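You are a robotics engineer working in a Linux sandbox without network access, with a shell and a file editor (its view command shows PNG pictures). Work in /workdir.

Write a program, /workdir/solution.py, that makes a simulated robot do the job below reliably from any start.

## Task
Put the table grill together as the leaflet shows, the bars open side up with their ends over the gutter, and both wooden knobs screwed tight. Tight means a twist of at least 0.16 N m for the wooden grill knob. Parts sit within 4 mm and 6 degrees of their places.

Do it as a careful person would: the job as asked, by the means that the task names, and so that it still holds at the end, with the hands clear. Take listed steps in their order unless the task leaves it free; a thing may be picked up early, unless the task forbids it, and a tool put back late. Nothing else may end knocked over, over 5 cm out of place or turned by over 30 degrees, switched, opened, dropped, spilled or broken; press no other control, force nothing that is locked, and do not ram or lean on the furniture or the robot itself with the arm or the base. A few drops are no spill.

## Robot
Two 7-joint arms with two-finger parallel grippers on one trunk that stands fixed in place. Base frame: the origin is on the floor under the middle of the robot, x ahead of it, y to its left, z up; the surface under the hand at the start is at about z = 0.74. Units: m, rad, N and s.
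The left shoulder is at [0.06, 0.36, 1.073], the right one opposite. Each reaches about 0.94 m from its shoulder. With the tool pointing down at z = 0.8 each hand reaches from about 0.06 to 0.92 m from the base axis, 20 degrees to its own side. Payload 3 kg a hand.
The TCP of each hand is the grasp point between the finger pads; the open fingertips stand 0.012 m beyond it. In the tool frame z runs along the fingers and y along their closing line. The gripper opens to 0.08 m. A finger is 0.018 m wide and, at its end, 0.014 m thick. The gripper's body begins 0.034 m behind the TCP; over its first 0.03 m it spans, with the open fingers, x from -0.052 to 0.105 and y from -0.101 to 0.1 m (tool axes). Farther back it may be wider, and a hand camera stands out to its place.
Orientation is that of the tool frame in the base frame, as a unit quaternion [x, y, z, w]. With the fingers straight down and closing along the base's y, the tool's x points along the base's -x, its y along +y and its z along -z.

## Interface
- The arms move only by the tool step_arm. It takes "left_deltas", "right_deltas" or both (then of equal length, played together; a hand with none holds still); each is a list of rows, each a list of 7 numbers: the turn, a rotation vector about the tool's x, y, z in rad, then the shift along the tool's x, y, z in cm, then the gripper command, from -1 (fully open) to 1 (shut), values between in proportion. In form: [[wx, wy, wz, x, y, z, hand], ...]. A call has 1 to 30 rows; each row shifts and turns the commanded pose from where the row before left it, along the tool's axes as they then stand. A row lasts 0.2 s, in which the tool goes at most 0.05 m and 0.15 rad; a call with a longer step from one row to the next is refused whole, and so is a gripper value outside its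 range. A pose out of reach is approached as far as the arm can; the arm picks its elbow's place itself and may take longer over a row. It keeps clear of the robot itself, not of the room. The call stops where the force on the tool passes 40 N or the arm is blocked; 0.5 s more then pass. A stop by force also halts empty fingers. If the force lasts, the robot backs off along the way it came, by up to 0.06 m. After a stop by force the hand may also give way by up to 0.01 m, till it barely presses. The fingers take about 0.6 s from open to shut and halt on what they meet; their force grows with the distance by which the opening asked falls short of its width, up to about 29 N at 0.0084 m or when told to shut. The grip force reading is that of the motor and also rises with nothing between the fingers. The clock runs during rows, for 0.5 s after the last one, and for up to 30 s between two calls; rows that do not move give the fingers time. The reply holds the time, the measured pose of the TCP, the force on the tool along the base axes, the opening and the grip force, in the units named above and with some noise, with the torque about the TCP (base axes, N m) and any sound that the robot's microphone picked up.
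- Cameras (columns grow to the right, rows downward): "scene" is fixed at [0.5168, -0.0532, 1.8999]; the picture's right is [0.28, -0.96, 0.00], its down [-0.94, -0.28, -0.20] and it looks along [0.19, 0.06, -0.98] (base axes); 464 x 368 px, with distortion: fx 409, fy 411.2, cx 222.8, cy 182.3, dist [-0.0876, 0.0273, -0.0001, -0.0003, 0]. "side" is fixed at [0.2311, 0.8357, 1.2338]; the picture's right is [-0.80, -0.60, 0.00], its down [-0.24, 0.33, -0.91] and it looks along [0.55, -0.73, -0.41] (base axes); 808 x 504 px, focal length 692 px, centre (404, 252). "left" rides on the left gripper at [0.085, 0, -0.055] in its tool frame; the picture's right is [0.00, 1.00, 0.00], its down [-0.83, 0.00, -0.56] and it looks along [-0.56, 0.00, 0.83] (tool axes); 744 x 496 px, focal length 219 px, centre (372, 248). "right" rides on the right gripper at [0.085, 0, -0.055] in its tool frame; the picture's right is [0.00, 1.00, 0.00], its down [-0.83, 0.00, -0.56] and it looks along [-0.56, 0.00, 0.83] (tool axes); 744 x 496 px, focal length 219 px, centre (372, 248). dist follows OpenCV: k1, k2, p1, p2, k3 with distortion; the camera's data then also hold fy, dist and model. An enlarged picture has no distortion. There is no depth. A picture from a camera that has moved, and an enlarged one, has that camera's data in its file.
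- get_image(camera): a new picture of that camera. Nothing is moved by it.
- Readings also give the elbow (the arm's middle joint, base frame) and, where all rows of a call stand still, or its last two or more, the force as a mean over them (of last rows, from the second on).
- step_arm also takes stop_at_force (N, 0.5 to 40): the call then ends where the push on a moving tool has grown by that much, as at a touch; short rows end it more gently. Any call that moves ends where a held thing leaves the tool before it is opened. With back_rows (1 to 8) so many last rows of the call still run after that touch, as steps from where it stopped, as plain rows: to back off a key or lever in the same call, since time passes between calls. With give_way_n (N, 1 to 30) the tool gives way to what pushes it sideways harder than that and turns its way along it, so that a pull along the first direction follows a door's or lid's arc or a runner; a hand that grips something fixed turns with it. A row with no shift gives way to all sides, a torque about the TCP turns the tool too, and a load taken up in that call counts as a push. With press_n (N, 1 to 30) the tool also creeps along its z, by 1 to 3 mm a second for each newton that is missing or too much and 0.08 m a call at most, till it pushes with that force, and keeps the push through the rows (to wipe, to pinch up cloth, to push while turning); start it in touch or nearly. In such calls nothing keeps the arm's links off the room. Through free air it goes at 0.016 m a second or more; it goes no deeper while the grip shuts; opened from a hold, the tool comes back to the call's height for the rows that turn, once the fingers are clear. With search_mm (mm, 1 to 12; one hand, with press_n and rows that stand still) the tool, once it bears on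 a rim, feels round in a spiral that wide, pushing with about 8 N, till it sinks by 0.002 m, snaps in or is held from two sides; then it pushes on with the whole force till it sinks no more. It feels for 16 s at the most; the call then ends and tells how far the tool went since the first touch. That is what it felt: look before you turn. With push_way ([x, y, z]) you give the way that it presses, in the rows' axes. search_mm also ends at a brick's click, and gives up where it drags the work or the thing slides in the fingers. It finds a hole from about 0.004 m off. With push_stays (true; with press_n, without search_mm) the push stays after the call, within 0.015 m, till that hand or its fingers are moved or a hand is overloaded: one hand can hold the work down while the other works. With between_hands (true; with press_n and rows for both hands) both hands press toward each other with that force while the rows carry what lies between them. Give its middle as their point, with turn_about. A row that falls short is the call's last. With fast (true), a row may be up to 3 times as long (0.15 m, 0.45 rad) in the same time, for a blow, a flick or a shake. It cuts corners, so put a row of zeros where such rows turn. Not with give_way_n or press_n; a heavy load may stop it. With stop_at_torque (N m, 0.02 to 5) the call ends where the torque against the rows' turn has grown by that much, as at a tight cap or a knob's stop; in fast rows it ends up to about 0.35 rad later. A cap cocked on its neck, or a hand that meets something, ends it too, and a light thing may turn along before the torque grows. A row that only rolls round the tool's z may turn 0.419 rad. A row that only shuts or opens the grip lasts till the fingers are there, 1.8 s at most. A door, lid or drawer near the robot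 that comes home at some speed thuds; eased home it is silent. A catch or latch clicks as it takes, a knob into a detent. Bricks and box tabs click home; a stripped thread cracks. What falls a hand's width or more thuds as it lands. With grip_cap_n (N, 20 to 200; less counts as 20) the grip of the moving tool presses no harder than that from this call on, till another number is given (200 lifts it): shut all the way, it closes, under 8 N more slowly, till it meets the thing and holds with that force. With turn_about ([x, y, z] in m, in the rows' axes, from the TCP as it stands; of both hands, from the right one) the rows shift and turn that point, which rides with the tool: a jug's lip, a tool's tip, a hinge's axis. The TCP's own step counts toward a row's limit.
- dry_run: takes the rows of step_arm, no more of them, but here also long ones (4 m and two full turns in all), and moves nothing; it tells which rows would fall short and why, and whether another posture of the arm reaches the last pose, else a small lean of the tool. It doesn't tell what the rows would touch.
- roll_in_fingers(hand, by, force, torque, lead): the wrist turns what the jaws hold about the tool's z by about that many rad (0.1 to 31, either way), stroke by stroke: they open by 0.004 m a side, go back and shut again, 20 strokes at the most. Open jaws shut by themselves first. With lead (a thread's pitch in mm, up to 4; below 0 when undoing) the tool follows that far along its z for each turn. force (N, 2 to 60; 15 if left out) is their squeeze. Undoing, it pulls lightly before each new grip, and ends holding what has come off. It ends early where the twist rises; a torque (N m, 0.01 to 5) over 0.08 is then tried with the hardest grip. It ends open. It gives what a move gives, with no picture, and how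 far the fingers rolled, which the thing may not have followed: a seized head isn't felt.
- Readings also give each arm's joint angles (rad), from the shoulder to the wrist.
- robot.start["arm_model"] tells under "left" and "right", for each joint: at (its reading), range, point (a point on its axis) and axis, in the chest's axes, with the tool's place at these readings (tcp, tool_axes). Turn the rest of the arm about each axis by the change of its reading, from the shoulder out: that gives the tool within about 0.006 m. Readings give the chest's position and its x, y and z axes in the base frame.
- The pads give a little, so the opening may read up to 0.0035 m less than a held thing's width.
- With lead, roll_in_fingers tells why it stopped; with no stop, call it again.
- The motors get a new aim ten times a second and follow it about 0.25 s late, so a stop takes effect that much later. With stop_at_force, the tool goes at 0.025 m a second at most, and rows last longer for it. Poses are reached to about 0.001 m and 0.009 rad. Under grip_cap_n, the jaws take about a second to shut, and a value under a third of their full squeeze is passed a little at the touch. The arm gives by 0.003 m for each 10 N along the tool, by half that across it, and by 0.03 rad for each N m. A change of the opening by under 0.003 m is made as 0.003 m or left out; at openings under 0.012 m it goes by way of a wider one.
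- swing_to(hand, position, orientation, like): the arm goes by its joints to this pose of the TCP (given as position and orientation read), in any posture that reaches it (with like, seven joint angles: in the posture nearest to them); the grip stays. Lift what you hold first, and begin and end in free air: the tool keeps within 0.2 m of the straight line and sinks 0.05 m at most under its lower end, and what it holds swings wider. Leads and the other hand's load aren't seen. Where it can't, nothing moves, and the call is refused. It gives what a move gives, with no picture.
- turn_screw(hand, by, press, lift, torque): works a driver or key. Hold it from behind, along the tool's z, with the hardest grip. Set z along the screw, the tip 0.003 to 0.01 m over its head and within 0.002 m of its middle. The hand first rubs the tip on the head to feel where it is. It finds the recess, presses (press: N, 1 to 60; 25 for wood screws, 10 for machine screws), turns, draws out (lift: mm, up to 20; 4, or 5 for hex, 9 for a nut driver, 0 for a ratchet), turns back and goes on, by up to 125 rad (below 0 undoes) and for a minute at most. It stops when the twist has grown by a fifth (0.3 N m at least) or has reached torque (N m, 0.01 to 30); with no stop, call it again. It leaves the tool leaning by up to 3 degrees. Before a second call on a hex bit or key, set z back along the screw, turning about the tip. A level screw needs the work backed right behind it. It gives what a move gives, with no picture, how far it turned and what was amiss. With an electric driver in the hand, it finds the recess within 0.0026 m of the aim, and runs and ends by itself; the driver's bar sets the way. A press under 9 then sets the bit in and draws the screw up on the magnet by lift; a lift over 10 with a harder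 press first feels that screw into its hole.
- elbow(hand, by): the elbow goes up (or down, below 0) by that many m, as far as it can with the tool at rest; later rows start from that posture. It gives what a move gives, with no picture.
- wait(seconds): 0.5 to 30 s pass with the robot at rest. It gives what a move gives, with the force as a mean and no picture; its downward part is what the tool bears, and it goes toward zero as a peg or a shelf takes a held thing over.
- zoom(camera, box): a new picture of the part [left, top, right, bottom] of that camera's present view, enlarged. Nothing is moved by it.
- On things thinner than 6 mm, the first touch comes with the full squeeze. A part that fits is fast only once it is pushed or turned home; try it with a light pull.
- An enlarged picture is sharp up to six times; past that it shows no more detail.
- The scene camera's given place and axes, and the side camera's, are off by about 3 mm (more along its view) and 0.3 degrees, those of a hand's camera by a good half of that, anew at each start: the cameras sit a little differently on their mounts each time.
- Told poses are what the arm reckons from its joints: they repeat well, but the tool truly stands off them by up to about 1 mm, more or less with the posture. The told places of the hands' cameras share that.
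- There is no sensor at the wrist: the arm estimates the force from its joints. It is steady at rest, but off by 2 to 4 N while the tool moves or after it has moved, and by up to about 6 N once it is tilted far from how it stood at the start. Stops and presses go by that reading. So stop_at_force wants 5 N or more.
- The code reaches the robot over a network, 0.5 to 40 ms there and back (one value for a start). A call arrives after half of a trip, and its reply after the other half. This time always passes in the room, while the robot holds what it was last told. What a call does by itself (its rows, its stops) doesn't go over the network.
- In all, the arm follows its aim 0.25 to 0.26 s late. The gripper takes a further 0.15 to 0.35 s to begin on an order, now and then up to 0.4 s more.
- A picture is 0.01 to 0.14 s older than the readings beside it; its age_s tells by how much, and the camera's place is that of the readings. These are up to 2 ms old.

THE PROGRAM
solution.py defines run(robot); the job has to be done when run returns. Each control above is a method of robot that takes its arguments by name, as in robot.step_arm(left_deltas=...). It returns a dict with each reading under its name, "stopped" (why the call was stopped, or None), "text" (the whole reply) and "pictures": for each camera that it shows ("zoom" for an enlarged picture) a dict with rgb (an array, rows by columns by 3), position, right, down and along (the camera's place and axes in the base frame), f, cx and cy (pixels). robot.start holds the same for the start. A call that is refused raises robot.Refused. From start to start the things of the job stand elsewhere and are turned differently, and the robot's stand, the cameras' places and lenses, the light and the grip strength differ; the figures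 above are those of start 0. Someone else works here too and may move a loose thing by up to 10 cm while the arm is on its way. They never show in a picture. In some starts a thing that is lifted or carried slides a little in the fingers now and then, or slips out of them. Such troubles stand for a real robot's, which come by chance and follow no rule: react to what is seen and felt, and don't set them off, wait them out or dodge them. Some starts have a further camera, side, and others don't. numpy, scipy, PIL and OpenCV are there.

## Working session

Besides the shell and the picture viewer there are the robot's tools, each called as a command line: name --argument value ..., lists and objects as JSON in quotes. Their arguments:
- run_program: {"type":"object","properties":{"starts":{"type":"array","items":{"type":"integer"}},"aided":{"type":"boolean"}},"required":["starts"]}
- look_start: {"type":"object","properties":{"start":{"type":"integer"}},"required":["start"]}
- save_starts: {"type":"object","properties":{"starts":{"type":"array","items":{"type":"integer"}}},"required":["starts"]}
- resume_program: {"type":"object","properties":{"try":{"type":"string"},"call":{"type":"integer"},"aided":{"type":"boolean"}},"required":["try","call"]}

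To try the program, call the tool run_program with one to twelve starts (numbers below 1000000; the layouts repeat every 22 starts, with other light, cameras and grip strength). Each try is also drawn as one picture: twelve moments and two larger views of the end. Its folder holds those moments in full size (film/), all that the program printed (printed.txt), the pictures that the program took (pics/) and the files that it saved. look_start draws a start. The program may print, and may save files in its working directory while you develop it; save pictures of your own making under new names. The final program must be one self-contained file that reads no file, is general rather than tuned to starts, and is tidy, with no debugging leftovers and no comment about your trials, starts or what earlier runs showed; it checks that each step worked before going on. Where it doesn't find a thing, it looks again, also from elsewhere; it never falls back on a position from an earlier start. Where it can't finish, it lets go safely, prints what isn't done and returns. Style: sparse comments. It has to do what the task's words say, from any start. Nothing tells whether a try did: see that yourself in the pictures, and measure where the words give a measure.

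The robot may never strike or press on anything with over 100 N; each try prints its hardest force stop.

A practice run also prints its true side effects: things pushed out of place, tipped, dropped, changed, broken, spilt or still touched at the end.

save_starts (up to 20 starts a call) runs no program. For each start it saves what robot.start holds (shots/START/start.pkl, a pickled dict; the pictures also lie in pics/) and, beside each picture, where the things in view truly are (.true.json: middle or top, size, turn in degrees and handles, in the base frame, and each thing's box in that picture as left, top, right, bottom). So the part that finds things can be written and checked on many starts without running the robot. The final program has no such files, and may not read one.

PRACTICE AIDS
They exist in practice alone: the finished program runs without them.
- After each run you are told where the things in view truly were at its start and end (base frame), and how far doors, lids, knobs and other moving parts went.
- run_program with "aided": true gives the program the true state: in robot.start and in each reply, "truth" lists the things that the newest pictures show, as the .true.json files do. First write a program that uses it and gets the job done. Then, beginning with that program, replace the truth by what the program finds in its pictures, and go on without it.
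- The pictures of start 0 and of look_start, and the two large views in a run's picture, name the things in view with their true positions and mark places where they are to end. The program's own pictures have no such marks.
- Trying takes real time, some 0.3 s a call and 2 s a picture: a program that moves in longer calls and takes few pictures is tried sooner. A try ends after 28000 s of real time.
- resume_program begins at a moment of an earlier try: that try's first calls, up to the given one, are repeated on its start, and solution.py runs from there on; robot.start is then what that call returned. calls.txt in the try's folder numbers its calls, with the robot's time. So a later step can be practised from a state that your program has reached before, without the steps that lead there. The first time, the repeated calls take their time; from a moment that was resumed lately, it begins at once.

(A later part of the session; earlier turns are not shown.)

```bash
cd /workdir && cat src/40_bench.py && sed -n 1,200p src/50_plan.py
```

```text
# ---------------------------------------------------------------- what lies where

TABLE_LOW, TABLE_HIGH = (480, -680), (960, 680)


def resting(along, about, rise=0, tilt=0):
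    return spread((along, along, rise), (tilt, tilt, about))


def bottom(solid, T):
    return apply(T, solid.corners)[:, 2].min()


def clearance(solid, T, others, most=10):
    """The least distance from a solid in that pose to those things; below 0 where they overlap."""
    for other in others:
        between = inv(T) @ other.T
        if norm(between[:3, 3]) < solid.radius + other.solid.radius + most:
            most = solid.nearest(apply(between, other.solid.points), most)
            most = other.solid.nearest(apply(inv(between), solid.points), most)
    return most


def balance_white(view, others):
    """Takes the commonest colour on the middle of the table for the table's."""
    points = grid((570, -300), (900, 300), 12, TABLE)
    colours = chroma(view.colours(points[view.shows(points, others)]))
    white = np.median(colours, 0)
    for radius in (.15, .06, .03, .03):
        off = norm(colours - white, axis=1)
        white = np.median(colours[off <= max(radius, np.percentile(off, 10))], 0)
    view.camera.white = white.astype(np.float32)


def find_body(scene, views, before=None, contents=()):
    """Finds the grill's body, and by it how the scene camera truly stands."""
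    brackets = box((-126, -116, -106, 106, 116, 126), (-115, -108, -100), [46.3])

    def brightness(body):
        points = apply(body.T, brackets)
        return np.concatenate([v.colours(points[v.shows(points, [body])])[:, 1] for v in [scene] + views]).mean()

    def inside(body):
        return [Thing(thing.kind, body.T @ inv(before.T) @ thing.T) for thing in contents]

    scene.doubt, bodies = spread(0, 0), []
    for T in Plan(scene, (500, -400), (950, 400), TABLE + 72, 4, rim=220).scan(BODY, LEVEL, TABLE, 4 if contents else 2):
        body = min((Thing(BODY, T @ twin) for twin in END_FOR_END),
                   key=lambda body: gap(body.T, before.T)[1] if contents else brightness(body))
        grope(body, [scene], resting(4, 1.2), inside(body), 500)
        fit({body: resting(3, 1, 5)}, [scene], inside(body))
        bodies.append(body)
    body = max(bodies, key=lambda body: body.match)
    told, first = scene.T @ inv(scene.camera.fix), body.T
    grope(body, views, resting(6, .4, 4), inside(body))
    fit({body: resting(5, 1, 5)}, views, inside(body))
    scene.T, scene.doubt, scene.correction = body.T @ inv(first) @ scene.T, spread(4, .3), np.zeros(6)
    fit({body: resting(3, 1, 3)}, views + [scene], inside(body))
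    scene.camera.fix = inv(told) @ scene.T
    return body


def overlap(thing, other):
    if BODY in (thing.kind, other.kind):
        return clearance(thing.solid, thing.T, [other]) < -1.4
    inner = apply(inv(other.T) @ thing.T, thing.solid.spots * .75)
    return ((inner @ other.solid.hull[:, :3].T + other.solid.hull[:, 3]).max(1) < 1).mean() > .03


def judge(kind, T, views, others, tilt=None):
    """Fits a guessed part to the views that show it best; its merit tells how likely it is there."""
    thing = Thing(kind, T)
    spots = apply(T, thing.solid.spots[:30])
    shown = sorted(views[1:], key=lambda v: -v.shows(spots, others).mean() / norm(v.eye - thing.place))
    views = views[:1] + shown[:2]
    if tilt:
        doubt = resting(0, 12, 0, 2 * tilt) if kind is KNOB else resting(0, 1.5, 0, tilt)
        sight, across = thing.place - views[0].eye, unit(np.cross(UP, T[:3, 0] + .01))
        doubt[:3, :3] = np.c_[np.cross(across, UP) * (2 + kind.solid.radius / 30), across * 2, sight / sight[2] * 7]
        grope(thing, views, doubt, others, tries=800)
    fit({thing: resting(2, 3, 3, 3)}, views, others)
    thing.merit = thing.match + .25 * min(tinted(thing, views, others), .6)
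    return thing


def find_parts(views, known, earlier=()):
    """Adds to the known things the parts that the views show, sought first where they were seen earlier."""
    for view in views:
        view.doubt = spread(0, 0)
    plan = Plan(views[0], TABLE_LOW, TABLE_HIGH, TABLE + 32, 2)
    guesses, tried = [judge(thing.kind, thing.T, views, known) for thing in earlier], {kind: [] for kind in PARTS}

    def likeliest():
        found = list(known)
        for guess in sorted(guesses, key=lambda guess: guess.kind.merit - guess.merit):
            wanted = sum(thing.kind is guess.kind for thing in found) < guess.kind.count
            if wanted and guess.merit > guess.kind.merit and not any(overlap(guess, thing) for thing in found):
                found.append(guess)
        return found

    for rests, tilt in ((1, 1), (2, 1), (3, 2), (1, 5)):
        sure = [thing for thing in likeliest() if thing in known or thing.merit > thing.kind.merit + .06]
        for kind in PARTS:
            missing = kind.count - sum(thing.kind is kind for thing in sure)
            for rest in kind.rests[:rests] * (missing > 0):
                poses = plan.scan(kind, rest, TABLE + 11, missing + 6, sure, tried[kind] * (tilt < 5))
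                tried[kind] += poses
                for T in poses:
                    guess = judge(kind, T, views, sure, tilt)
                    guesses.append(guess)
                    # A bearer looks much the same a notch farther on, and a knob end for end.
                    if kind is BEARER and guess.merit > .45:
                        guesses += [judge(kind, guess.T @ shift(notch), views, sure) for notch in (-42, 42)]
                    if kind is KNOB and .2 < guess.merit < .6:
                        guesses.append(judge(kind, guess.T @ turn('z', 180), views, sure, max(tilt, 3)))
    return likeliest()


class Room:
    """How far each place on the table is from its edge and from all that stands there but the things of the job."""
    STEP = 4

    def __init__(self, scene, things):
        size = np.subtract(TABLE_HIGH, TABLE_LOW) // self.STEP
        rgb = scene.plan_view(TABLE_LOW, size, self.STEP, TABLE, cv2.blur(scene.rgb, (3, 3)))
        bare = (likeness(chroma(rgb) - scene.camera.white, TABLE_TINT) > .1) & (rgb.min(2) > 0)
        points = grid(TABLE_LOW, np.subtract(TABLE_HIGH, self.STEP), self.STEP, TABLE)
        hidden = (abs(apply(inv(things[0].T), points)[:, :2]) < (149, 94)).all(1)
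        for thing in things:
            if bottom(thing.solid, thing.T) < TABLE + 4 or thing.place[2] > TABLE + 45:
                back = inv(thing.T)
                hidden |= thing.solid.hides(apply(back, scene.eye), apply(back, points), 6)
        hidden = hidden.reshape(size).T
        free = cv2.medianBlur((bare | hidden).astype(np.uint8), 5)
        free[:, :int(np.median(free[len(free) // 5:-len(free) // 5].argmax(1)))] = 0
        self.distances = self.STEP * cv2.distanceTransform(np.pad(free, 1), cv2.DIST_L2, 5)[1:-1, 1:-1]
        cv2.imwrite('room.png', np.hstack([rgb[..., ::-1], np.repeat(np.clip(self.distances * 2 + 60. * free, 0, 255)[..., None], 3, 2).astype(np.uint8)]))  # DEV

    def around(self, points):
        cells = np.round((points[..., :2] - TABLE_LOW) / self.STEP).astype(int)
        cells = np.clip(cells, 0, np.array(self.distances.shape[::-1]) - 1)
        return self.distances[cells[..., 1], cells[..., 0]]


# ---------------------------------------------------------------- grasps and plans

class Grasp:
    """The tool's pose in a part's frame, what the jaws span there, and how much it is to be avoided.

    gaps are the ways to come down on the part: the room left beside it for the one finger and the other.
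    """

    def __init__(self, T, width, cost, gaps):
        self.T, self.width, self.cost, self.gaps = T, width, cost, gaps
        self.wide = width + 2 * max(map(min, gaps))
        self.release = max(12, width + 4)


SNUG = [(1.5, 1.5), (2.5, 2.5), (4, 4), (7, 7)]
LOPSIDED = SNUG + [pair[::way] for pair in ((1.5, 2.5), (1.5, 4.5), (2.5, 32.5)) for way in (1, -1)]


def grasps(kind, width, tip, cost=0, pitches=(0, 6, 12, 20, 28), side=LEVEL, gaps=SNUG):
    """Grasps from above with the fingertips at that point, once the part is turned by side."""
    found = []
    for flip, pitch, sign in itertools.product((0, 180), pitches, (-1, 1)):
        T = inv(side) @ tool_down(np.add(tip, (0, 0, pitch / 12)), flip, sign * pitch) @ shift(z=-12)
        if not any(np.allclose(twin @ T, grasp.T) for twin in kind.twins for grasp in found):
            found.append(Grasp(T, width, cost + pitch / 12, gaps))
    return found


def pinches(kind, width, y, z, openings):
    """Grasps on an upright sheet of a long part: at its middle or, at need, off it."""
    gaps = [((opening - width) / 2,) * 2 for opening in openings]
    return grasps(kind, width, (0, y, z), gaps=gaps) + [
        grasp for x in (-42, 42) for grasp in grasps(kind, width, (x, y, z), 4, (0, 15), gaps=gaps)]


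AXIAL = grasps(KNOB, 32, (0, 0, 2), 0, (0,), turn('y', -90))[0]
GRASPS = {
    BODY: [grasp for sign in (-1, 1) for side, tips in ((LEVEL, box(range(-105, 106, 35), [86.5], [53])),
                                                        (turn('z', 90), box((-42, 42), [141.5], [66])))
           for tip in tips for grasp in grasps(BODY, 3, tip * (1, sign, 1), 0, (0, 12, 24), side, [(8.5, 8.5)])]
    + [grasp for u in (-162, 162) for grasp in grasps(BODY, 40, (u, 0, 51), 2, (0, 12))],
    BRICK: [grasp for z, cost in ((-2.5, 0), (2, .5), (4.5, 2)) for grasp in grasps(BRICK, 45, (0, 0, z), cost, gaps=LOPSIDED)],
    BEARER: pinches(BEARER, 4, 0, 2.5, (12, 18)),
    GUTTER: pinches(GUTTER, 2.4, 13.5, -2, (8, 12)),
    BAR: pinches(BAR, 2, 10.9, 1.6, (8,)),
    # A lying knob taken aslant from its head's side can be stood on its stud by the same hand.
    KNOB: ([Grasp(tool_down((12, 0, 2), 0, -pitch), 32, cost, SNUG) for pitch, cost in ((45, 0), (40, .3), (35, .6))]
           + grasps(KNOB, 24, (-17, 0, -12), 0, (0, 15)) + grasps(KNOB, 32, (11, 0, -12), 0, (0, 15))
           + grasps(KNOB, 52, (0, 0, -10), 2, (0,), turn('z', 90)) + [AXIAL]
           + grasps(KNOB, 24, (0, 0, 8), 1, (0, 30), turn('y', 90))),
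}


class Slot:
    """A part's place in the body's frame."""

    def __init__(self, kind, T):
        self.kind, self.T = kind, T
        # Where a wall is too near for the fingers, a brick is set on one edge and let go leaning.
        leans = (0, 5, -5, 8, -8, 11, -11) if kind is BRICK else (0,)
        edges = [shift(0, -22.5 * np.sign(lean), -12.5) for lean in leans]
        self.releases = [T @ edge @ turn('x', lean) @ inv(edge) for lean, edge in zip(leans, edges)]

        walls = box((.35 * T[0, 3], .83 * T[0, 3]) if kind is KNOB else (-145, 145), (-90, 90), (20, 82))
        self.surroundings = np.r_[apply(T, kind.solid.corners), apply(raised(T, 40), kind.solid.corners), walls]
        self.slack = 11 if kind is KNOB else 4.5
        self.hops = [(0, 0)] + [(size * u, size * v) for size in (1, 1.8) for u, v in ((1, 0), (-1, 0), (0, 1), (0, -1))]

    def nearest(self, thing, body):
        """Of the part's like poses in this place, the one nearest to the thing's."""
        return min((self.T @ twin for twin in self.kind.twins), key=lambda T: gap(body.T @ T, thing.T)[1])

    def miss(self, thing, body):
        """How far, and by what angle, the thing is off this place."""
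        between = inv(body.T @ self.nearest(thing, body)) @ thing.T
        if self.kind is KNOB:
            return norm(between[:3, 3]), np.degrees(np.arccos(min(1, between[0, 0])))
        return gap(between, LEVEL)

    def offside(self, thing, body):
        """How far the ends of a part that is still held are from where they can drop into place."""
        ends = box((thing.solid.low[0], thing.solid.high[0]), [0], [0])
        off = apply(thing.T, ends) - apply(body.T @ self.nearest(thing, body), ends)
        return max(norm(off[:, :2], axis=1).max() - 1.5 - 2 * (self.kind is BRICK), off[:, 2].max() - self.slack,
                   np.ptp(off[:, 2]) - 3 if self.kind is not KNOB else 0)

    def holds(self, thing, body):
        """Whether the part sits here; a knob need only be on its stud."""
        far, angle = self.miss(thing, body)
        return far < 12 and angle < 12 if self.kind is KNOB else far < 3.3 and angle < 4.8


STEPS = [
    [Slot(BRICK, shift(u, 0, 32.5) @ turn('z', 90)) for u in (-94.5, 94.5)],
    [Slot(BRICK, shift(u, 0, 32.5) @ turn('z', 90)) for u in (-31.5, 31.5)],
    [Slot(BEARER, shift(0, v, z)) for v, z in ((72, 77), (-72, 71))],
    [Slot(GUTTER, shift(0, -103.5, 57))],
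    [Slot(BAR, shift(u, -6.4, 87.4) @ turn('z', 90) @ turn('y', -2.4)) for u in range(-105, 106, 42)],
    [Slot(KNOB, shift(u, 0, EAR_TOP + 26) @ turn('y', -90)) for u in (-STUD_U, STUD_U)],
]


def hand_room(T, opening, things, floor):
    """The clearance of the hand, and of the space that its jaws shut on, from the things, the floor and the table's back."""
    solid = hand_solid(opening)
    corners = apply(T, solid.corners)
    heights = corners[:, 2] - np.where(solid.corners[:, 2] > -10, floor - 1.5, TABLE + 18)
    room = clearance(solid, T, things, min(6, heights.min(), 945 - corners[:, 0].max()))
    return clearance(jaw_space(opening), T, things, room) if room > -.3 and opening > 20 else room


def tightness(room):
    return np.inf if room < -.3 else 3 / max(room, .7) - .5 + 4 * max(0, .7 - room)


def first(items):
    return items[0]


def pose_cost(arm, T):
    return arm.strain(T) + 6 * abs(T[2, 1]) if T[2, 2] < -.54 else np.inf


def overhang(T, ground):
    """How far the palm reaches beyond the ground that the parts stood on, where there may be taller things."""
    return max(0, (apply(T, box([0], (-101, 101), [-34]))[:, :2] @ ground[:, :2].T + ground[:, 2]).max())


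def take_cost(arm, thing, grasp, things, ground):
    """The cost of taking a thing so, and the tool's pose and opening to do it with."""
    best, base = (np.inf, None, None), pose_cost(arm, thing.T @ grasp.T) + grasp.cost
    if base < np.inf:
        others = [other for other in things if other is not thing]
        floor = bottom(thing.solid, thing.T)
        for a, b in grasp.gaps[::-1]:
            T, opening = thing.T @ grasp.T @ shift(y=(a - b) / 2), grasp.width + a + b
            cost = base + abs(a - b) / 40 + overhang(T, ground) / (8 if thing.kind is BRICK else 80)
            if cost + tightness(min(a, b) + .5) < best[0]:
                cost += tightness(min(hand_room(T, opening, others, floor), min(a, b) + .5))
                best = min(best, (cost, T, opening), key=first)
    return best


def give_cost(arm, slot, body, grasp, things):
    """The cost of leaving a part in that slot, and the tool's pose for it."""
    best = np.inf, None
    tools = [body.T @ release @ twin @ grasp.T for release in slot.releases for twin in slot.kind.twins]
    for cost, T in sorted(((pose_cost(arm, T), T) for T in tools), key=first):
        for drop in (0, 1.5, 3):
            if cost + drop / 2 < best[0]:
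                room = hand_room(raised(T, drop), grasp.release - 2, things, TABLE)
                best = min(best, (cost + drop / 2 + tightness(room), raised(T, drop)), key=first)
    return best


def meeting(tools, ceiling, body):
    """The cost and pose of a part in free air in which each arm reaches its tool pose in the part's frame."""
    left, right = (tools[arm][:3, 2] for arm in sorted(tools, key=lambda arm: -arm.side))
    level = pose(axes=Rotation.align_vectors([0, 1, 0], right - left)[0].as_matrix())
    options = []
    for yaw, lean, roll in itertools.product((0, -25, 25), (0, -25, 25), range(0, 360, 30)):
        R = turn('z', yaw) @ turn('x', lean) @ turn('y', roll) @ level
        if max((R @ T)[2, 2] for T in tools.values()) < .2:
            low = min(bottom(hand_solid(50), R @ T) for T in tools.values())
            for place in ((660, 250), (660, -250), (640, 180), (640, -180), (660, 0)):
                M = shift(*place, ceiling + 20 - low) @ R
                cost = sum(max(arm.strain(M @ T), arm.strain(M @ T @ shift(z=-70))) for arm, T in tools.items())
                over = (abs(apply(inv(body.T), M[:3, 3])[:2]) < (200, 140)).all()
                options.append((cost + (M[2, 3] - TABLE) / 80 + over, M))
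    return min(options + [(np.inf, None)], key=first)


class Route:
    """How a part gets into a slot: straight, or passed from hand to hand where its grasp won't do."""

    def __init__(self, job, slot):
        self.job, self.slot, self.kind, self.known = job, slot, slot.kind, {}

    def onward(self, arm, held, passes):
        """The cost from that hold on, and the other hand's (twin, grasp) if the part has to be passed."""
        if (arm, held, passes) not in self.known:
            if passes == 0:
                step = give_cost(arm, self.slot, self.job.body, held, self.job.things)[0], None
            else:
                step = self.onward(arm, held, 0)
                step = step if step[0] < np.inf else self.passing(arm, held, passes)
            self.known[arm, held, passes] = step
        return self.known[arm, held, passes]

    def passing(self, arm, held, passes):
        other, options = self.job.rig.other(arm), []
        for grasp in GRASPS[self.kind]:
            cost = self.onward(other, grasp, passes - 1)[0] + grasp.cost + 5
            for twin in self.kind.twins[::6 if self.kind is KNOB else 1]:
                T = twin @ grasp.T
                if cost < np.inf and T[:3, 2] @ held.T[:3, 2] < .4:
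                    room = clearance(hand_solid(grasp.wide), T, [Hand(held.wide, held.T)], 12)
                    options.append((cost + tightness(room / 2 - 2) - .5 * T[:3, 2] @ held.T[:3, 2], twin, grasp))
```

```bash
cd /workdir && sed -n 200,380p src/50_plan.py
```

```text
                    options.append((cost + tightness(room / 2 - 2) - .5 * T[:3, 2] @ held.T[:3, 2], twin, grasp))
        for cost, twin, grasp in sorted(options, key=first)[:4]:
            if cost < np.inf:
                cost += meeting({arm: held.T, other: twin @ grasp.T}, self.job.ceiling, self.job.body)[0]
            if cost < np.inf:
                return cost, (twin, grasp)
        return np.inf, None

    def takes(self, things):
        """Each way to take one of the things: (cost, arm, thing, twin, grasp)."""
        job = self.job
        for thing, arm in itertools.product(things, job.rig.arms):
            way, lying = norm(thing.place - job.body.place) / 300, thing.T
            others = [other for other in job.things if other is not thing]
            for twin, grasp in itertools.product(self.kind.twins, GRASPS[self.kind]):
                cost = take_cost(arm, Thing(self.kind, lying @ twin), grasp, others, job.ground)[0]
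                if cost < np.inf:
                    yield cost + way + job.misgiving(thing, lying @ twin @ grasp.T), arm, thing, twin, grasp

    def best_take(self, things):
        takes = sorted(self.takes(things), key=first)
        for passes in range(3):
            best = np.inf, None
            for cost, arm, thing, twin, grasp in takes:
                if cost + 5 * passes < best[0]:
                    best = min(best, (cost + self.onward(arm, grasp, passes)[0], (arm, thing, twin, grasp)), key=first)
            if best[1]:
                break
        return best

    def best_shove(self, things, limit):
        """A short slide that makes one of the things cheaper to take than limit: (arm, tool pose, shift)."""
        job, best = self.job, (limit, None)
        for thing, length, angle in itertools.product(things * (self.kind is not BEARER), (15, 35, 65), range(0, 360, 45)):
            lying, others = thing.T, [other for other in job.things if other is not thing]
            move = length * turn('z', heading(lying[:3, 0]) + angle)[:3, 0]
            way = [shift(*share * move) @ lying for share in (0, .25, .5, .75, 1)]
            rooms = [clearance(thing.solid, T, others, 3) for T in way]
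            if bottom(thing.solid, lying) < TABLE + 4:
                rooms = [min(room, job.room.around(apply(T, thing.solid.spots)).min()) for room, T in zip(rooms, way)]
            if min(rooms) > rooms[0] - 1:
                thing.T = way[-1]
                cost, thing.T = self.best_take([thing])[0] + 1 + length / 12, lying
                if cost < best[0]:
                    strain, arm, T = fingertip_on(job.rig.arms, thing, move, others, job.ground)
                    best = min(best, (cost + strain / 10, (arm, T, move)), key=first)
        DEV.log('shove', limit, best[0], best[1] and (best[1][0].name, best[1][1][:3].T.ravel(), best[1][2]))  # DEV
        return best[1]


def fingertip_on(arms, thing, move, others, ground):
    """The cost, arm and tool pose for pressing on the middle of a thing, in order to slide it by move."""
    points = apply(thing.T, thing.solid.points)
    top = points[np.argsort(norm(points[:, :2] - thing.place[:2], axis=1))[:len(points) // 3], 2].max()
    options = []
    for arm, yaw, pitch in itertools.product(arms, range(0, 360, 30), (0, -15, 15, -30, 30)):
        T = tool_down((*thing.place[:2], top + abs(pitch) / 7), yaw, pitch) @ shift(z=-12)
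        cost = abs(pitch) / 12 + max(pose_cost(arm, end) + overhang(end, ground) / 8 for end in (T, shift(*move) @ T))
        if cost < np.inf:
            cost += tightness(min(hand_room(end, 2, others, TABLE) for end in (T, shift(*move) @ T)))
        options.append((cost, arm, T))
    return min(options, key=first)


def resting_place(arm, things, room):
    """The tool's pose for setting its load down: where it was taken, or else on the nearest free spot."""
    load, spots = arm.load, grid((580, -560), (860, 560), 20, TABLE)
    spots = spots[room.around(spots) > 20]
    spots = spots[np.argsort(norm(spots - load.place, axis=1))]
    places = (shift(*spot) @ turn('z', yaw) @ rest for rest in load.kind.rests for spot in spots for yaw in range(0, 360, 30))
    for P in itertools.chain([load.origin], places):
        T = P @ inv(arm.in_hand)
        free = P is load.origin or room.around(apply(P, load.solid.spots[:100])).min() > 8
        if (free and pose_cost(arm, T) < 6 and clearance(load.solid, P, things, 25) > (24 if P is not load.origin else 0)
                and hand_room(T, arm.grasp.release, things, bottom(load.solid, P)) > -.3):
            return T
    raise Trouble(f'there is nowhere to put the {load.kind.name} down')


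def footing(places, yaw, room, parts):
    """For the body at each of those places: how far its feet are from any edge, and it from any part."""
    axes = turn('z', yaw)[:3, :3]
    feet = room.around(places[:, None] + box((-128, 128), (-73, 73), [0]) @ axes.T).min(1) - 11
    points = np.vstack([apply(part.T, part.solid.points[::12]) for part in parts] + [np.zeros(3)])
    local = abs((points[None] - places[:, None]) @ axes)[..., :2]
    sizes = np.where(points[:, 2:] > TABLE + 42, (192, 123), (143, 88))
    return np.minimum(feet, (local - sizes).max(2).min(1))


def station(arms, body, room, parts):
    """The pose of the body in which the hands reach all its places and it hinders the taking of no part."""
    left, right = arms
    points = np.vstack([apply(part.T, part.solid.points[::12]) for part in parts] + [np.zeros(3)])
    holds = {part: [T for twin in part.kind.twins for grasp in GRASPS[part.kind]
                    for T in [part.T @ twin @ grasp.T] if T[2, 2] < -.96][::2] for part in parts}

    def spare(arm, T, point, yaw=0, pitch=0):
        return arm.posture(tool_down(apply(T, np.array(point)), yaw, pitch))[0]

    def awkwardness(T):
        reach = [spare(left, T, (u, 0, 100), 0, 6) for u in (-110, 110)]
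        reach += [max(spare(arm, T, (u, 0, 110)) for arm in arms) for u in (-STUD_U, STUD_U)]
        if any(part.kind in (BRICK, BEARER, GUTTER) for part in parts):
            reach += [spare(right, T, (0, v, 90), 90, pitch) for v, pitch in ((72, 0), (-72, 0), (-118, 12))]
            reach += [spare(right, T, (u, 0, 45), 0, 6) for u in (-110, 110)]
        stand = footing(T[None, :3, 3], heading(T[:3, 0]), room, parts)[0]
        ears = (abs(apply(inv(T), points)[:, :2]) - (192, 20)).max(1).min()
        way, angle = gap(body.T, T)
        return (np.exp((16 - min(reach)) / 8) + np.exp((16 - stand) / 8) + np.exp((12 - ears) / 8)
                + way / 400 + angle / 150 + 1.5 * (T is not body.T))

    def hindrance(part, T):
        rooms = []
        for hold in holds[part]:
            rooms.append(clearance(hand_solid(30), hold, [Thing(BODY, T)], 10))
            if rooms[-1] == 10:
                break
        return min(4, np.exp((6 - max(rooms + [0])) / 3))

    poses = [shift(x, y, body.place[2]) @ turn('z', yaw)
             for x in range(610, 711, 10) for y in range(-160, 121, 10) for yaw in (-90, 90)
             if abs(wrap(yaw - heading(body.T[:3, 0]))) < 110]
    best = np.inf, body.T
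    for cost, T in sorted(((awkwardness(T), T) for T in poses + [body.T]), key=first):
        if cost < best[0]:
            best = min(best, (cost + sum(hindrance(part, T) - hindrance(part, shift(z=-1000)) for part in parts), T), key=first)
    return best[1]


def body_way(body, goal, room, parts):
    """Poses that slide the body to the goal, in each as near to it as there is room for."""
    yaw, angle = heading(body.T[:3, 0]), wrap(heading(goal[:3, 0]) - heading(body.T[:3, 0]))
    way, places = [body.T], grid((600, -200), (820, 200), 6, body.place[2])
    for turned in np.arange(0, angle, np.copysign(15, angle))[:-1]:
        stand = np.minimum(*(footing(places, yaw + turned + a, room, parts) for a in (0, np.copysign(10, angle))))
        cost = np.exp((16 - stand) / 6) + norm(places - goal[:3, 3], axis=1) / 40
        way.append(shift(*places[np.argmin(cost + norm(places - way[-1][:3, 3], axis=1) / 100)]) @ turn('z', yaw + turned))
    return way + [goal]


def sampled(way, length, angle):
    """Poses along the way, at most that far apart, with its corners rounded and its ends eased."""
    steps = []
    for A, B in zip(way, way[1:]):
        count = int(np.divide(gap(A, B), (length, angle)).max()) + 1
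        steps += [step_between(A, B) / count] * count
    window = np.hanning(int(12 / angle) + 3)[1:-1]
    steps = np.transpose([np.convolve(column, window / window.sum()) for column in np.transpose(steps)])
    return list(itertools.accumulate(steps, nudged, initial=way[0]))[1:]


def wall_grips(arms, way, things):
    """A grasp on the body's walls for each hand, with which both can follow the way."""
    poses, options = way[:1] + sampled(way, 80, 30), []
    for arm in arms:
        options.append([])
        for grasp in GRASPS[BODY]:
            strains = [arm.strain(T @ grasp.T) for T in poses]
            rolls = [arm.posture(T @ grasp.T)[2] for T in poses]
            if max(strains) < np.inf and abs(np.diff(rolls)).max() < 90:
                cost = max(strains) + grasp.cost + tightness(hand_room(way[0] @ grasp.T, grasp.wide, things, TABLE))
                options[-1].append((cost, grasp))
    pairs = []
    for (a, left), (b, right) in itertools.product(*options):
        apart = norm(left.T[:3, 3] - right.T[:3, 3])
        abreast = min((T @ left.T)[1, 3] - (T @ right.T)[1, 3] for T in poses)
        offset = norm(left.T[:2, 3] + right.T[:2, 3]) / 2
        if apart > 150 and abreast > 60 and a + b < np.inf:
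            pairs.append((a + b + offset / 60 + 150 / abreast, left, right))
    for _, left, right in sorted(pairs, key=first):
        if clearance(hand_solid(20), left.T, [Hand(20, right.T)], 40) > 35:
            return dict(zip(arms, (left, right)))
    return {}


class Hand:
    def __init__(self, opening, T):
        self.solid, self.T = hand_solid(opening), T
```

```bash
cd /workdir && sed -n 1,250p src/60_job.py
```

```text
# ---------------------------------------------------------------- the job

class Job:
    def __init__(self, robot):
        self.rig = Rig(robot)
        self.body = self.room = self.ground = None
        self.parts, self.failed = [], []
        self.filled, self.tight = {}, set()

    @property
    def things(self):
        held = [arm.load for arm in self.rig.arms]
        return [thing for thing in [self.body] + self.parts if thing and thing not in held]

    @property
    def loose(self):
        return [part for part in self.things[1:] if part not in self.filled.values()]

    @property
    def ceiling(self):
        return max([TABLE + 88] + [apply(thing.T, thing.solid.corners)[:, 2].max() for thing in self.things])

    @property
    def undone(self):
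        return [slot for step in STEPS for slot in step if slot not in (self.tight if slot.kind is KNOB else self.filled)]

    @property
    def carrier(self):
        return next((arm for arm in self.rig.arms if arm.load), None)

    # Moving about

    def aloft(self, arm, T):
        """That pose, raised till hand and load clear all that stands on the table."""
        low = bottom(hand_solid(80), T) - 8
        if arm.load:
            low = min(low, bottom(arm.load.solid, T @ arm.in_hand))
        return raised(T, max(0, self.ceiling + 12 - low))

    def travel(self, arm, goal):
        """Goes over everything to the goal: straight where the arm can follow, else by its joints and higher."""
        way = [self.aloft(arm, arm.T), self.aloft(arm, goal), goal]
        if not arm.parked and self.rig.reaches(arm, way):
            return self.rig.move({arm: way}, 35 if arm.load else 45)
        self.rise(arm)
        self.rig.swing(arm, arm.overhead(goal))
        self.rig.move({arm: way[1:]})

    def rise(self, arm):
        if arm.T[2, 3] < SWING_HEIGHT - 20:
            self.rig.play({arm: arm.through([self.aloft(arm, arm.T), arm.overhead(arm.T)])})
        arm.parked = False

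    def park(self, arm):
        """Takes the hand to where its camera overlooks the grill; with a load, aside but still over the table."""
        if arm.load:
            self.travel(arm, self.aloft(arm, pose((700, 400 * arm.side, TABLE), arm.T[:3, :3])))
        elif not arm.parked:
            goal = tool_down((360, 420 * arm.side, TABLE + 280), -45 * arm.side, 30)
            self.rise(arm)
            self.rig.swing(arm, goal)
            self.rig.move({arm: [goal]})
            arm.parked = True

    def withdraw(self):
        """Takes the hands back and up from whatever they were at."""
        rig = self.rig
        rig.play({arm: [arm.T] for arm in rig.arms})
        for arm in rig.arms:
            if arm.load and not arm.holds(arm.grasp):
                arm.load = None
            if not arm.load and arm.opening == 0:
                rig.grip({arm: min(80, 2 * round(arm.width / 2) + 8)})
            if not arm.load and not arm.parked:
                rig.play({arm: arm.through([arm.T @ shift(z=-45)], 15)})
        rig.play({arm: arm.through([self.aloft(arm, arm.T)], 15) for arm in rig.arms})

    # Looking

    def survey(self):
        """Finds the body and, with both hands free, all the parts that are not in their places yet."""
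        rig = self.rig
        for arm in sorted(rig.arms, key=lambda arm: -arm.side * arm.T[1, 3]):
            self.park(arm)
        if not self.body:
            for arm in rig.arms:
                rig.calibrate(arm)
        free = [arm for arm in rig.arms if not arm.load]
        scene = rig.mosaic(TABLE_LOW, TABLE_HIGH)
        afar = [rig.look(arm, grid((540, -280), (940, 240), 100, TABLE + 40)) for arm in free]
        views = []
        aside = 12 * (self.body is not None) * RANDOM.uniform(-2, 2)
        for x, y, z, pitch, near in ((750, 330, 280, -12, 80), (700, 165, 260, -8, -120)):
            for arm in free:
                self.travel(arm, tool_down((x - abs(aside), y * arm.side + aside, TABLE + z), 0, pitch))
                views.append(rig.look(arm, grid((540, near), (960, 600), 20, TABLE) * (1, arm.side, 1)))
        if self.body:
            self.fit_body([scene] + afar + views)
        if not self.body or self.body.match < BODY.merit:
            body = find_body(scene, afar + views, self.body, list(self.filled.values()))
            if body.match < BODY.merit - .05:
                raise Trouble('the body is not in sight')
            self.body = self.body or body
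            self.shift_body(body.T)
        DEV.log('survey', DEV.say(self.body))  # DEV
        if self.carrier:
            return
        for view in [scene] + views[-2:]:
            balance_white(view, self.things)
        self.review([scene] + afar + views[-2:])
        known = [self.body, *self.filled.values()]
        self.parts = find_parts([scene] + views, known, self.loose)[1:]
        self.room = Room(scene, self.things)
        if self.ground is None:
            self.ground = ConvexHull(np.vstack([apply(t.T, t.solid.corners)[:, :2] for t in self.things])).equations
        DEV.log('  parts', [sum(p.kind is k for p in self.parts) for k in PARTS], *['\n      ' + DEV.say(p) for p in self.parts if p not in known and DEV.off(p)])  # DEV
        DEV.show('survey', [scene] + views, self.things)  # DEV

    def review(self, views):
        """Strikes off the places that their parts have left."""
        covered = any(slot.kind is BAR for slot in self.filled)
        for slot, part in list(self.filled.items()):
            if covered and part.kind in (BRICK, BEARER):
                continue
            others = [thing for thing in self.things if thing is not part]
            there, anywhere = Thing(part.kind, part.T), Thing(part.kind, part.T)
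            fit({there: resting(.7, .4, .5, .4)}, [copy.copy(view) for view in views], others)
            settle(anywhere, [copy.copy(view) for view in views], others, resting(1.5, 1, 1.5, 1.5), (3,))
            DEV.log('  review', DEV.say(anywhere), slot.miss(anywhere, self.body), there.match)  # DEV
            if there.match < part.kind.merit - .3 or anywhere.match > there.match + .08 and not slot.holds(anywhere, self.body):
                print(f'a {part.kind.name} has left its place')
                DEV.log('!!!!!!!! TROUBLE review', DEV.say(anywhere))  # DEV
                part.T = anywhere.T
                del self.filled[slot]
                self.tight.discard(slot)

    def shift_body(self, T):
        for thing in self.filled.values():
            thing.T = T @ inv(self.body.T) @ thing.T
        self.body.T = T

    def fit_body(self, views):
        body = Thing(BODY, self.body.T)
        settle(body, views, self.parts, resting(1.5, .4, .5, .1), (1.5, 4), BODY.merit)
        self.body.match = body.match
        if body.match > BODY.merit - .05:
            self.shift_body(body.T)
            for view in views:
                view.anchor()

    def sight_body(self, lookers, points=OUTLINE):
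        """Fits the body anew to views of those points of it, and gives the views."""
        views = [self.rig.look(looker, apply(self.body.T, points), 15) for looker in lookers]
        self.fit_body(views)
        DEV.log('  ', DEV.say(self.body))  # DEV
        if self.body.match < BODY.merit - .05:
            DEV.show('nobody', views, [self.body], self.parts)  # DEV
            raise Trouble('the body is not where it was')
        return views

    def sight_part(self, arm, thing, views):
        """Adds a view from that hand, and fits the thing and its neighbours to all the views."""
        views.append(self.rig.look(arm, apply(thing.T, thing.solid.corners), 30))
        settle(thing, views, self.things, resting(1.5, 5 if thing.kind is KNOB else 1, 1.5, 1.5), (1.4, 3), .45)
        near = [part for part in self.loose if clearance(thing.solid, thing.T, [part], 40) < 40]
        fit({part: resting(1.5, 3 if part.kind is KNOB else 1, 1.5, 1.5) for part in [thing] + near}, views, self.things)
        fit({thing: spread(0, 0)}, views[-1:], self.things, blurs=[.7])
        DEV.log('  seen', DEV.say(thing))  # DEV
        if thing.match < thing.kind.merit - .2:
            DEV.show('gone', views, [thing], self.things)  # DEV
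            raise Trouble(f'the {thing.kind.name} is not where it was')

    def sight_load(self, arm, views):
        """Finds how the load truly lies in the fingers."""
        load, axes = arm.load, arm.T[:3, :3]
        load.T = arm.T @ arm.in_hand
        settle(load, views, self.things, spread((2, .5, 1.5), (1.5, 2, .5), axes), (1.5, 3, 6), load.kind.merit - .08)
        DEV.log('  held', DEV.say(load), 'slid', step_between(arm.in_hand, inv(arm.T) @ load.T) * (1, 1, 1, 57, 57, 57))  # DEV
        DEV.show('held', views, [load, self.body], self.things)  # DEV
        if load.match < load.kind.merit - .2 or not arm.holds(arm.grasp):
            raise Trouble(f'the {load.kind.name} is not in the fingers as it should be')
        arm.in_hand = inv(arm.T) @ load.T

    # Handling

    def bring_body(self):
        """Slides the body with both hands to where all its places are in reach."""
        rig, body = self.rig, self.body
        goal = station(rig.arms, body, self.room, self.loose)
        if goal is body.T:
            return
        way = body_way(body, goal, self.room, self.loose)
        grips = wall_grips(rig.arms, way, self.parts)
        DEV.log('body way', [(*map(int, T[:2, 3]), int(heading(T[:3, 0]))) for T in way], [g.T[:3, 3] for g in grips.values()])  # DEV
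        if not grips:
            return
        for arm, grasp in grips.items():
            arm.opening = grasp.wide
            self.travel(arm, raised(body.T @ grasp.T, 60))
        self.sight_body([*rig.arms, None])
        rig.move({arm: [raised(body.T @ grasp.T, 22)] for arm, grasp in grips.items()}, within=1.2)
        for arm, grasp in grips.items():
            if rig.feel(arm, body.T @ grasp.T, 7, 3) > 4:
                raise Trouble('a finger met the body')
        rig.grip({arm: 0 for arm in rig.arms})
        if not all(arm.holds(grasp) for arm, grasp in grips.items()):
            raise Trouble('the body is not in the fingers')
        poses = sampled([body.T] + way[1:], 6, 1.5)
        held = {arm: inv(body.T) @ arm.T for arm in rig.arms}
        stopped = rig.play({arm: [T @ held[arm] for T in poses] for arm in rig.arms})
        DEV.log('slid', stopped, [(arm.width, arm.squeeze, arm.force, gap(arm.T, goal @ held[arm])) for arm in rig.arms])  # DEV
        self.shift_body(min(poses, key=lambda T: sum(gap(arm.T, T @ held[arm])[0] for arm in rig.arms)))
        rig.grip({arm: grasp.wide for arm, grasp in grips.items()})
        rig.move({arm: [raised(arm.T, 60)] for arm in rig.arms})
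        self.sight_body([*rig.arms, None])
        if stopped:
            raise Trouble('the body did not follow')

    def reach_round(self, arm, thing, grasp):
        """Brings the open fingers down round the thing, as the hand's camera shows it."""
        rig, views = self.rig, []

        def aim():
            _, T, opening = take_cost(arm, thing, grasp, self.things, self.ground)
            if T is None:
                self.failed.append((thing.place, thing.T @ grasp.T))
                raise Trouble(f'there is no room to take the {thing.kind.name} so')
            arm.opening = opening
            return T

        self.park(rig.other(arm))
        self.travel(arm, raised(aim(), 110))
        self.sight_part(arm, thing, views)
        rig.move({arm: [raised(aim(), 42)]})
        self.sight_part(arm, thing, views)
        DEV.show('pick', views, [thing], self.things)  # DEV
        T = aim()
        rig.move({arm: [raised(T, 32 if thing.kind is KNOB else 22)]}, within=1)
        short = rig.feel(arm, T, 7, 2.5)
        DEV.log('  down', short, step_between(T, arm.T)[:3], arm.force, arm.width)  # DEV
        if short < 3:
            rig.grip({arm: 0})
            DEV.log('  shut', arm.width, arm.squeeze, arm.force)  # DEV
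        if short >= 3 or not arm.holds(grasp):
            self.failed.append((thing.place, thing.T @ grasp.T))
            raise Trouble(f'the fingers did not get round the {thing.kind.name}')

    def pick(self, arm, thing, twin, grasp):
```

```bash
cd /workdir && sed -n 250,480p src/60_job.py; sed -n 295,328p src/20_vision.py
```

```text
    def pick(self, arm, thing, twin, grasp):
        thing.T = thing.T @ twin
        self.reach_round(arm, thing, grasp)
        thing.origin = thing.T
        arm.take(thing, grasp)
        self.rig.move({arm: [raised(arm.T, 30)]}, 15)

    def release(self, arm):
        arm.load = None
        self.rig.grip({arm: arm.grasp.release})
        self.rig.move({arm: [raised(arm.T, 60)]}, 20)

    def shove(self, arm, start, move):
        """Slides a part along the table under the shut fingertips."""
        rig, arm.opening = self.rig, 2
        self.park(rig.other(arm))
        self.travel(arm, raised(start, 25))
        if 3 < rig.feel(arm, raised(start, -9), 6, 1.5) < 15:
            pressed = raised(arm.T, -3)
            rig.play({arm: arm.through([pressed, shift(*move) @ pressed], 5)})
            DEV.log('  shoved', move, arm.force)  # DEV
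        rig.move({arm: [raised(arm.T, 40)]}, 15)

    def put_down(self, arm):
        """Sets the load down where it was taken, or else on a free part of the table."""
        T = resting_place(arm, self.things, self.room)
        self.park(self.rig.other(arm))
        self.travel(arm, raised(T, 30))
        short = self.rig.feel(arm, raised(T, -12), 5, 1.5)
        DEV.log('  put down', T[:3, 3], short)  # DEV
        self.release(arm)

    def pass_on(self, giver, twin, grasp):
        rig, taker, thing = self.rig, self.rig.other(giver), giver.load
        held, taken = inv(giver.in_hand), twin @ grasp.T
        cost, M = meeting({giver: held, taker: taken}, self.ceiling, self.body)
        if M is None:
            raise Trouble('the hands cannot meet')
        DEV.log('meeting', cost, M[:3, 3], [(a.name, (M @ T)[:3, 2], (M @ T)[:3, 0], a.posture(M @ T)) for a, T in ((giver, held), (taker, taken))])  # DEV
        taker.opening = grasp.wide
        self.park(taker)
        self.travel(giver, M @ held)
        self.travel(taker, M @ taken @ shift(z=-90))
        self.sight_load(giver, [rig.look(arm, apply(thing.T, thing.solid.corners), 25) for arm in (taker, giver)])
        T = thing.T @ taken
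        rig.move({taker: [T @ shift(z=-35)]}, within=1)
        short = rig.feel(taker, T, 7, 4)
        if short < 3:
            rig.grip({taker: 0})
        DEV.log('  in', short, step_between(T, taker.T)[:3], taker.force, giver.force, taker.width)  # DEV
        if short >= 3 or not taker.holds(grasp):
            raise Trouble('the hands did not meet')
        giver.load, thing.T = None, thing.T @ twin
        taker.take(thing, grasp)
        rig.grip({giver: giver.grasp.wide})
        rig.move({giver: [giver.T @ shift(z=-90)]}, 20)
        self.park(giver)

    def line_up(self, arm, slot):
        """Brings the load over its place as the cameras show both; gives the tool's pose for letting go."""
        rig = self.rig

        def aim():
            held = Grasp(inv(arm.in_hand), arm.grasp.width, 0, arm.grasp.gaps)
            T = give_cost(arm, slot, self.body, held, self.things)[1]
            if T is None:
                raise Trouble(f'the {slot.kind.name} cannot be put in as it is held')
            return T

        self.park(rig.other(arm))
        self.travel(arm, raised(aim(), 34))
        for _ in range(4):
            self.sight_load(arm, self.sight_body([arm, rig.other(arm), None], slot.surroundings))
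            T = aim()
            far, angle = gap(arm.T, raised(T, 34))
            rig.move({arm: [raised(T, 34)]}, within=.9)
            if far < 5 and angle < 3:
                return T
        raise Trouble(f'the {slot.kind.name} does not stay put in the fingers')

    def lower(self, arm, T, slot):
        """Lets the load down to T, hopping it round about till it is felt and seen to be in."""
        rig, axes = self.rig, self.body.T[:3, :2]
        for offset in slot.hops:
            goal = shift(*axes @ offset) @ T
            if any(offset):
                up = raised(arm.T, 2.5)
                rig.play({arm: [up, pose((*goal[:2, 3], up[2, 3]), goal[:3, :3])]})
            short = rig.feel(arm, goal, 6, 1.5)
            DEV.log('  lowered', offset, short, step_between(goal, arm.T)[:3], arm.force)  # DEV
            if short < slot.slack:
                self.sight_load(arm, self.sight_body([arm, rig.other(arm)], slot.surroundings))
                DEV.log('  before', slot.offside(arm.load, self.body))  # DEV
                if slot.offside(arm.load, self.body) < 3:
                    return True
                if short < 2:
                    break
        rig.move({arm: [raised(T, 34)]}, 15)

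    def put_in(self, arm, slot):
        load, lookers = arm.load, [arm, self.rig.other(arm)]
        if not any(self.lower(arm, self.line_up(arm, slot), slot) for _ in range(3)):
            raise Trouble(f'the {slot.kind.name} does not go in')
        self.release(arm)
        load.T = self.body.T @ slot.nearest(load, self.body)
        load.T = raised(load.T, 8 * (slot.kind is KNOB))
        views = self.sight_body(lookers, slot.surroundings)
        settle(load, views, self.things, resting(1.5, 1, 1.5, 1.5), (1.5, 4), load.kind.merit - .08)
        DEV.log('  left', DEV.say(load), 'miss', slot.miss(load, self.body), (inv(self.body.T @ slot.T) @ load.T)[:3, 3])  # DEV
        DEV.show('left', views, [load, self.body], self.things)  # DEV
        if load.match < load.kind.merit - .22 or not slot.holds(load, self.body):
            raise Trouble(f'the {slot.kind.name} has not settled in its place')
        self.filled[slot] = load

    def tighten(self, slot):
        """Takes the knob on its stud from above and rolls it down till it is tight."""
        rig, knob = self.rig, self.filled.pop(slot)
        upright = raised(self.body.T @ slot.T, knob.place[2] - (self.body.T @ slot.T)[2, 3])
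        _, arm, knob.T = min(((arm.strain(upright @ twin @ AXIAL.T) - 2 * (not arm.parked), arm, upright @ twin)
                              for arm in rig.arms for twin in KNOB.twins), key=first)
        self.reach_round(arm, knob, AXIAL)
        rig.play({arm: [pose((*upright[:2, 3], arm.T[2, 3]), tool_down((0, 0, 0), heading(-arm.T[:3, 0]))[:3, :3])] * 2})
        # The knob slips in the fingers at a twist that goes with their strength.
        twist = float(np.clip(.0105 * arm.squeeze, 1.25 * TIGHT, 1.75 * TIGHT))
        for _ in range(5):
            reply = rig.call('roll_in_fingers', hand=arm.name, by=31, force=15, torque=twist, lead=PITCH)
            DEV.log('  rolled', step_between(upright @ AXIAL.T, arm.T)[:3], arm.force, arm.width)  # DEV
            if reply['stopped']:
                break
        for torque in DEV.torques: rig.call('roll_in_fingers', hand=arm.name, by=3, force=15, torque=torque, lead=PITCH)  # DEV
        rig.grip({arm: 50})
        rig.move({arm: [raised(arm.T, 60)]}, 20)
        knob.T = self.body.T @ slot.T
        views = self.sight_body([arm, rig.other(arm), None], slot.surroundings)
        settle(knob, views, self.things, resting(1, 0, 2, 1.5), (1.5, 3), .4)
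        DEV.log('  left', DEV.say(knob), 'miss', slot.miss(knob, self.body), (inv(self.body.T @ slot.T) @ knob.T)[:3, 3])  # DEV
        seated = slot.holds(knob, self.body) and apply(inv(self.body.T @ slot.T), knob.place)[0] < 3
        if knob.match < KNOB.merit - .2 or not seated or 'torque' not in (reply['stopped'] or ''):
            raise Trouble('the knob has not gone down tight')
        self.filled[slot] = knob
        self.tight.add(slot)

    # The steps

    def misgiving(self, thing, T):
        """How much speaks against taking the thing with the tool in that pose, for having failed there."""
        return sum(3 + 5 * np.exp(-np.hypot(*np.divide(gap(T, tool), (8, 15))) ** 2)
                   for place, tool in self.failed if norm(place - thing.place) < 7)

    def fetch(self, route):
        """Takes up a part for the route's slot; one that is hemmed in is slid into the open first."""
        for _ in range(3):
            parts = [part for part in self.loose if part.kind is route.kind]
            if not parts:
                raise Trouble(f'no {route.kind.name} is in sight')
            cost, take = route.best_take(parts)
            if not take or self.misgiving(take[1], LEVEL) > (1 if route.kind is BRICK else 5):
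                shove = route.best_shove(parts, cost)
                if shove:
                    self.shove(*shove)
                    self.survey()
                    continue
            if take:
                DEV.log('plan', cost, take[0].name, take[1].place, take[3].T[:3, 3], take[3].T[:3, 2])  # DEV
                return self.pick(*take)
            break
        raise Trouble(f'no {route.kind.name} can be taken')

    def fill(self, slot):
        DEV.log('== fill', slot.kind.name, slot.T[:3, 3])  # DEV
        route = Route(self, slot)
        for part in self.loose:
            if part.kind is slot.kind and slot.holds(part, self.body):
                self.filled[slot] = part
                return
        if not self.carrier:
            self.fetch(route)
        for passes in (2, 1):
            step = route.onward(self.carrier, self.carrier.grasp, passes)[1]
            if step:
                self.pass_on(self.carrier, *step)
        self.put_in(self.carrier, slot)

    def work(self):
        self.survey()
        for step in STEPS:
            slots = [slot for slot in step if slot in self.undone]
            if slots and not self.carrier:
                self.bring_body()
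            for slot in sorted(slots, key=lambda slot: apply(self.body.T, slot.T[:3, 3])[1]):
                if slot not in self.filled:
                    self.fill(slot)
                if slot.kind is KNOB:
                    self.tighten(slot)
        self.survey()
        if self.undone:
            raise Trouble('the grill is not complete')
        self.stand_clear()

    def stand_clear(self):
        if self.carrier:
            self.put_down(self.carrier)
        for arm in sorted(self.rig.arms, key=lambda arm: -arm.side * arm.T[1, 3]):
            self.park(arm)

    def give_up(self):
        for _ in range(3):
            try:
                self.withdraw()
                self.stand_clear()
                break
            except Trouble as trouble:
                print(trouble)
        missing = collections.Counter(slot.kind.name for slot in self.undone)
        print('Not done:', ', '.join(f'{count} x {name}' for name, count in missing.items()) or 'the last check')


def run(robot):
    job, setbacks = Job(robot), collections.Counter()
    while max(setbacks.values(), default=0) < 7:
        try:
            if setbacks:
                job.withdraw()
            if job.carrier and setbacks[len(job.undone)] >= 2:
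                job.put_down(job.carrier)
            return job.work()
        except Trouble as trouble:
            print(trouble)
            DEV.log('!!!!!!!! TROUBLE', trouble)  # DEV
            setbacks[len(job.undone)] += 1
    job.give_up()
            corners = (self.flatten(apply(thing.T, corners)) - self.origin) / self.step
            cv2.fillConvexPoly(free, cv2.convexHull(corners.round().astype(np.int32)), 0)
        counts = np.ceil((self.high - self.low) / cell).astype(int)
        size = np.ceil((self.high - self.low) / counts / self.step).astype(int)
        tinted = (100 * likeness(self.colours, kind.tint) - 50).astype(np.int8)
        windows = sliding_window_view(np.r_[self.maps, tinted[None]] * free.astype(np.int8), size[::-1], (1, 2))
        upright = abs(rest[2, 0]) > .9
        mirrored = kind.twins is END_FOR_END and abs(rest[2, 1]) < .01 or kind is BRICK
        yaws = [0] if upright else np.arange(0, 180 if mirrored else 360, min(12, 90 * self.step / solid.radius))
        for corner in self.low + np.array(list(np.ndindex(*counts))) * size * self.step:
            middle = corner + size * self.step / 2
            best, best_yaw = np.zeros(size[::-1], np.int16), np.zeros(size[::-1], np.float32)
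            for yaw in yaws:
                T = shift(*middle, floor) @ turn('z', yaw) @ rest
                index = solid.glance(apply(inv(T), self.view.eye), 64)
                points = apply(T, solid.points[index])
                flat = self.flatten(points)
                bins = direction_bins(self.flatten(points + solid.tangents[index] @ T[:3, :3].T) - flat)
                top = self.flatten(apply(T, solid.top(T, 32)))
                flat, bins = np.r_[flat, top], np.r_[bins, np.full(len(top), 8)]
                cells = np.round((flat - middle + corner - self.origin) / self.step).astype(int)
                cells = np.clip(cells, 0, np.array(windows.shape[2:0:-1]) - 1)
                score = windows[bins, cells[:, 1], cells[:, 0]].sum(0, dtype=np.int16)
                best_yaw[score > best] = yaw
                np.maximum(best, score, out=best)
            rows, columns = np.nonzero((best == cv2.dilate(best, np.ones((5, 5)))) & (best > 0))
            for k in np.argsort(-best[rows, columns])[:8 * (most + len(tried))]:
                row, column = rows[k], columns[k]
                place = corner + np.array([column, row]) * self.step
                # The template was made for the cell's middle; undo the parallax of being off it.
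                rise = (floor + 1.5 * rest[2, 3] - self.height) * (kind is not BODY)
                place = place - (place - middle) * rise / (self.view.eye[2] - self.height)
                found.append((best[row, column] / 64 / 120, shift(*place, floor) @ turn('z', best_yaw[row, column]) @ rest))
        poses = []
```

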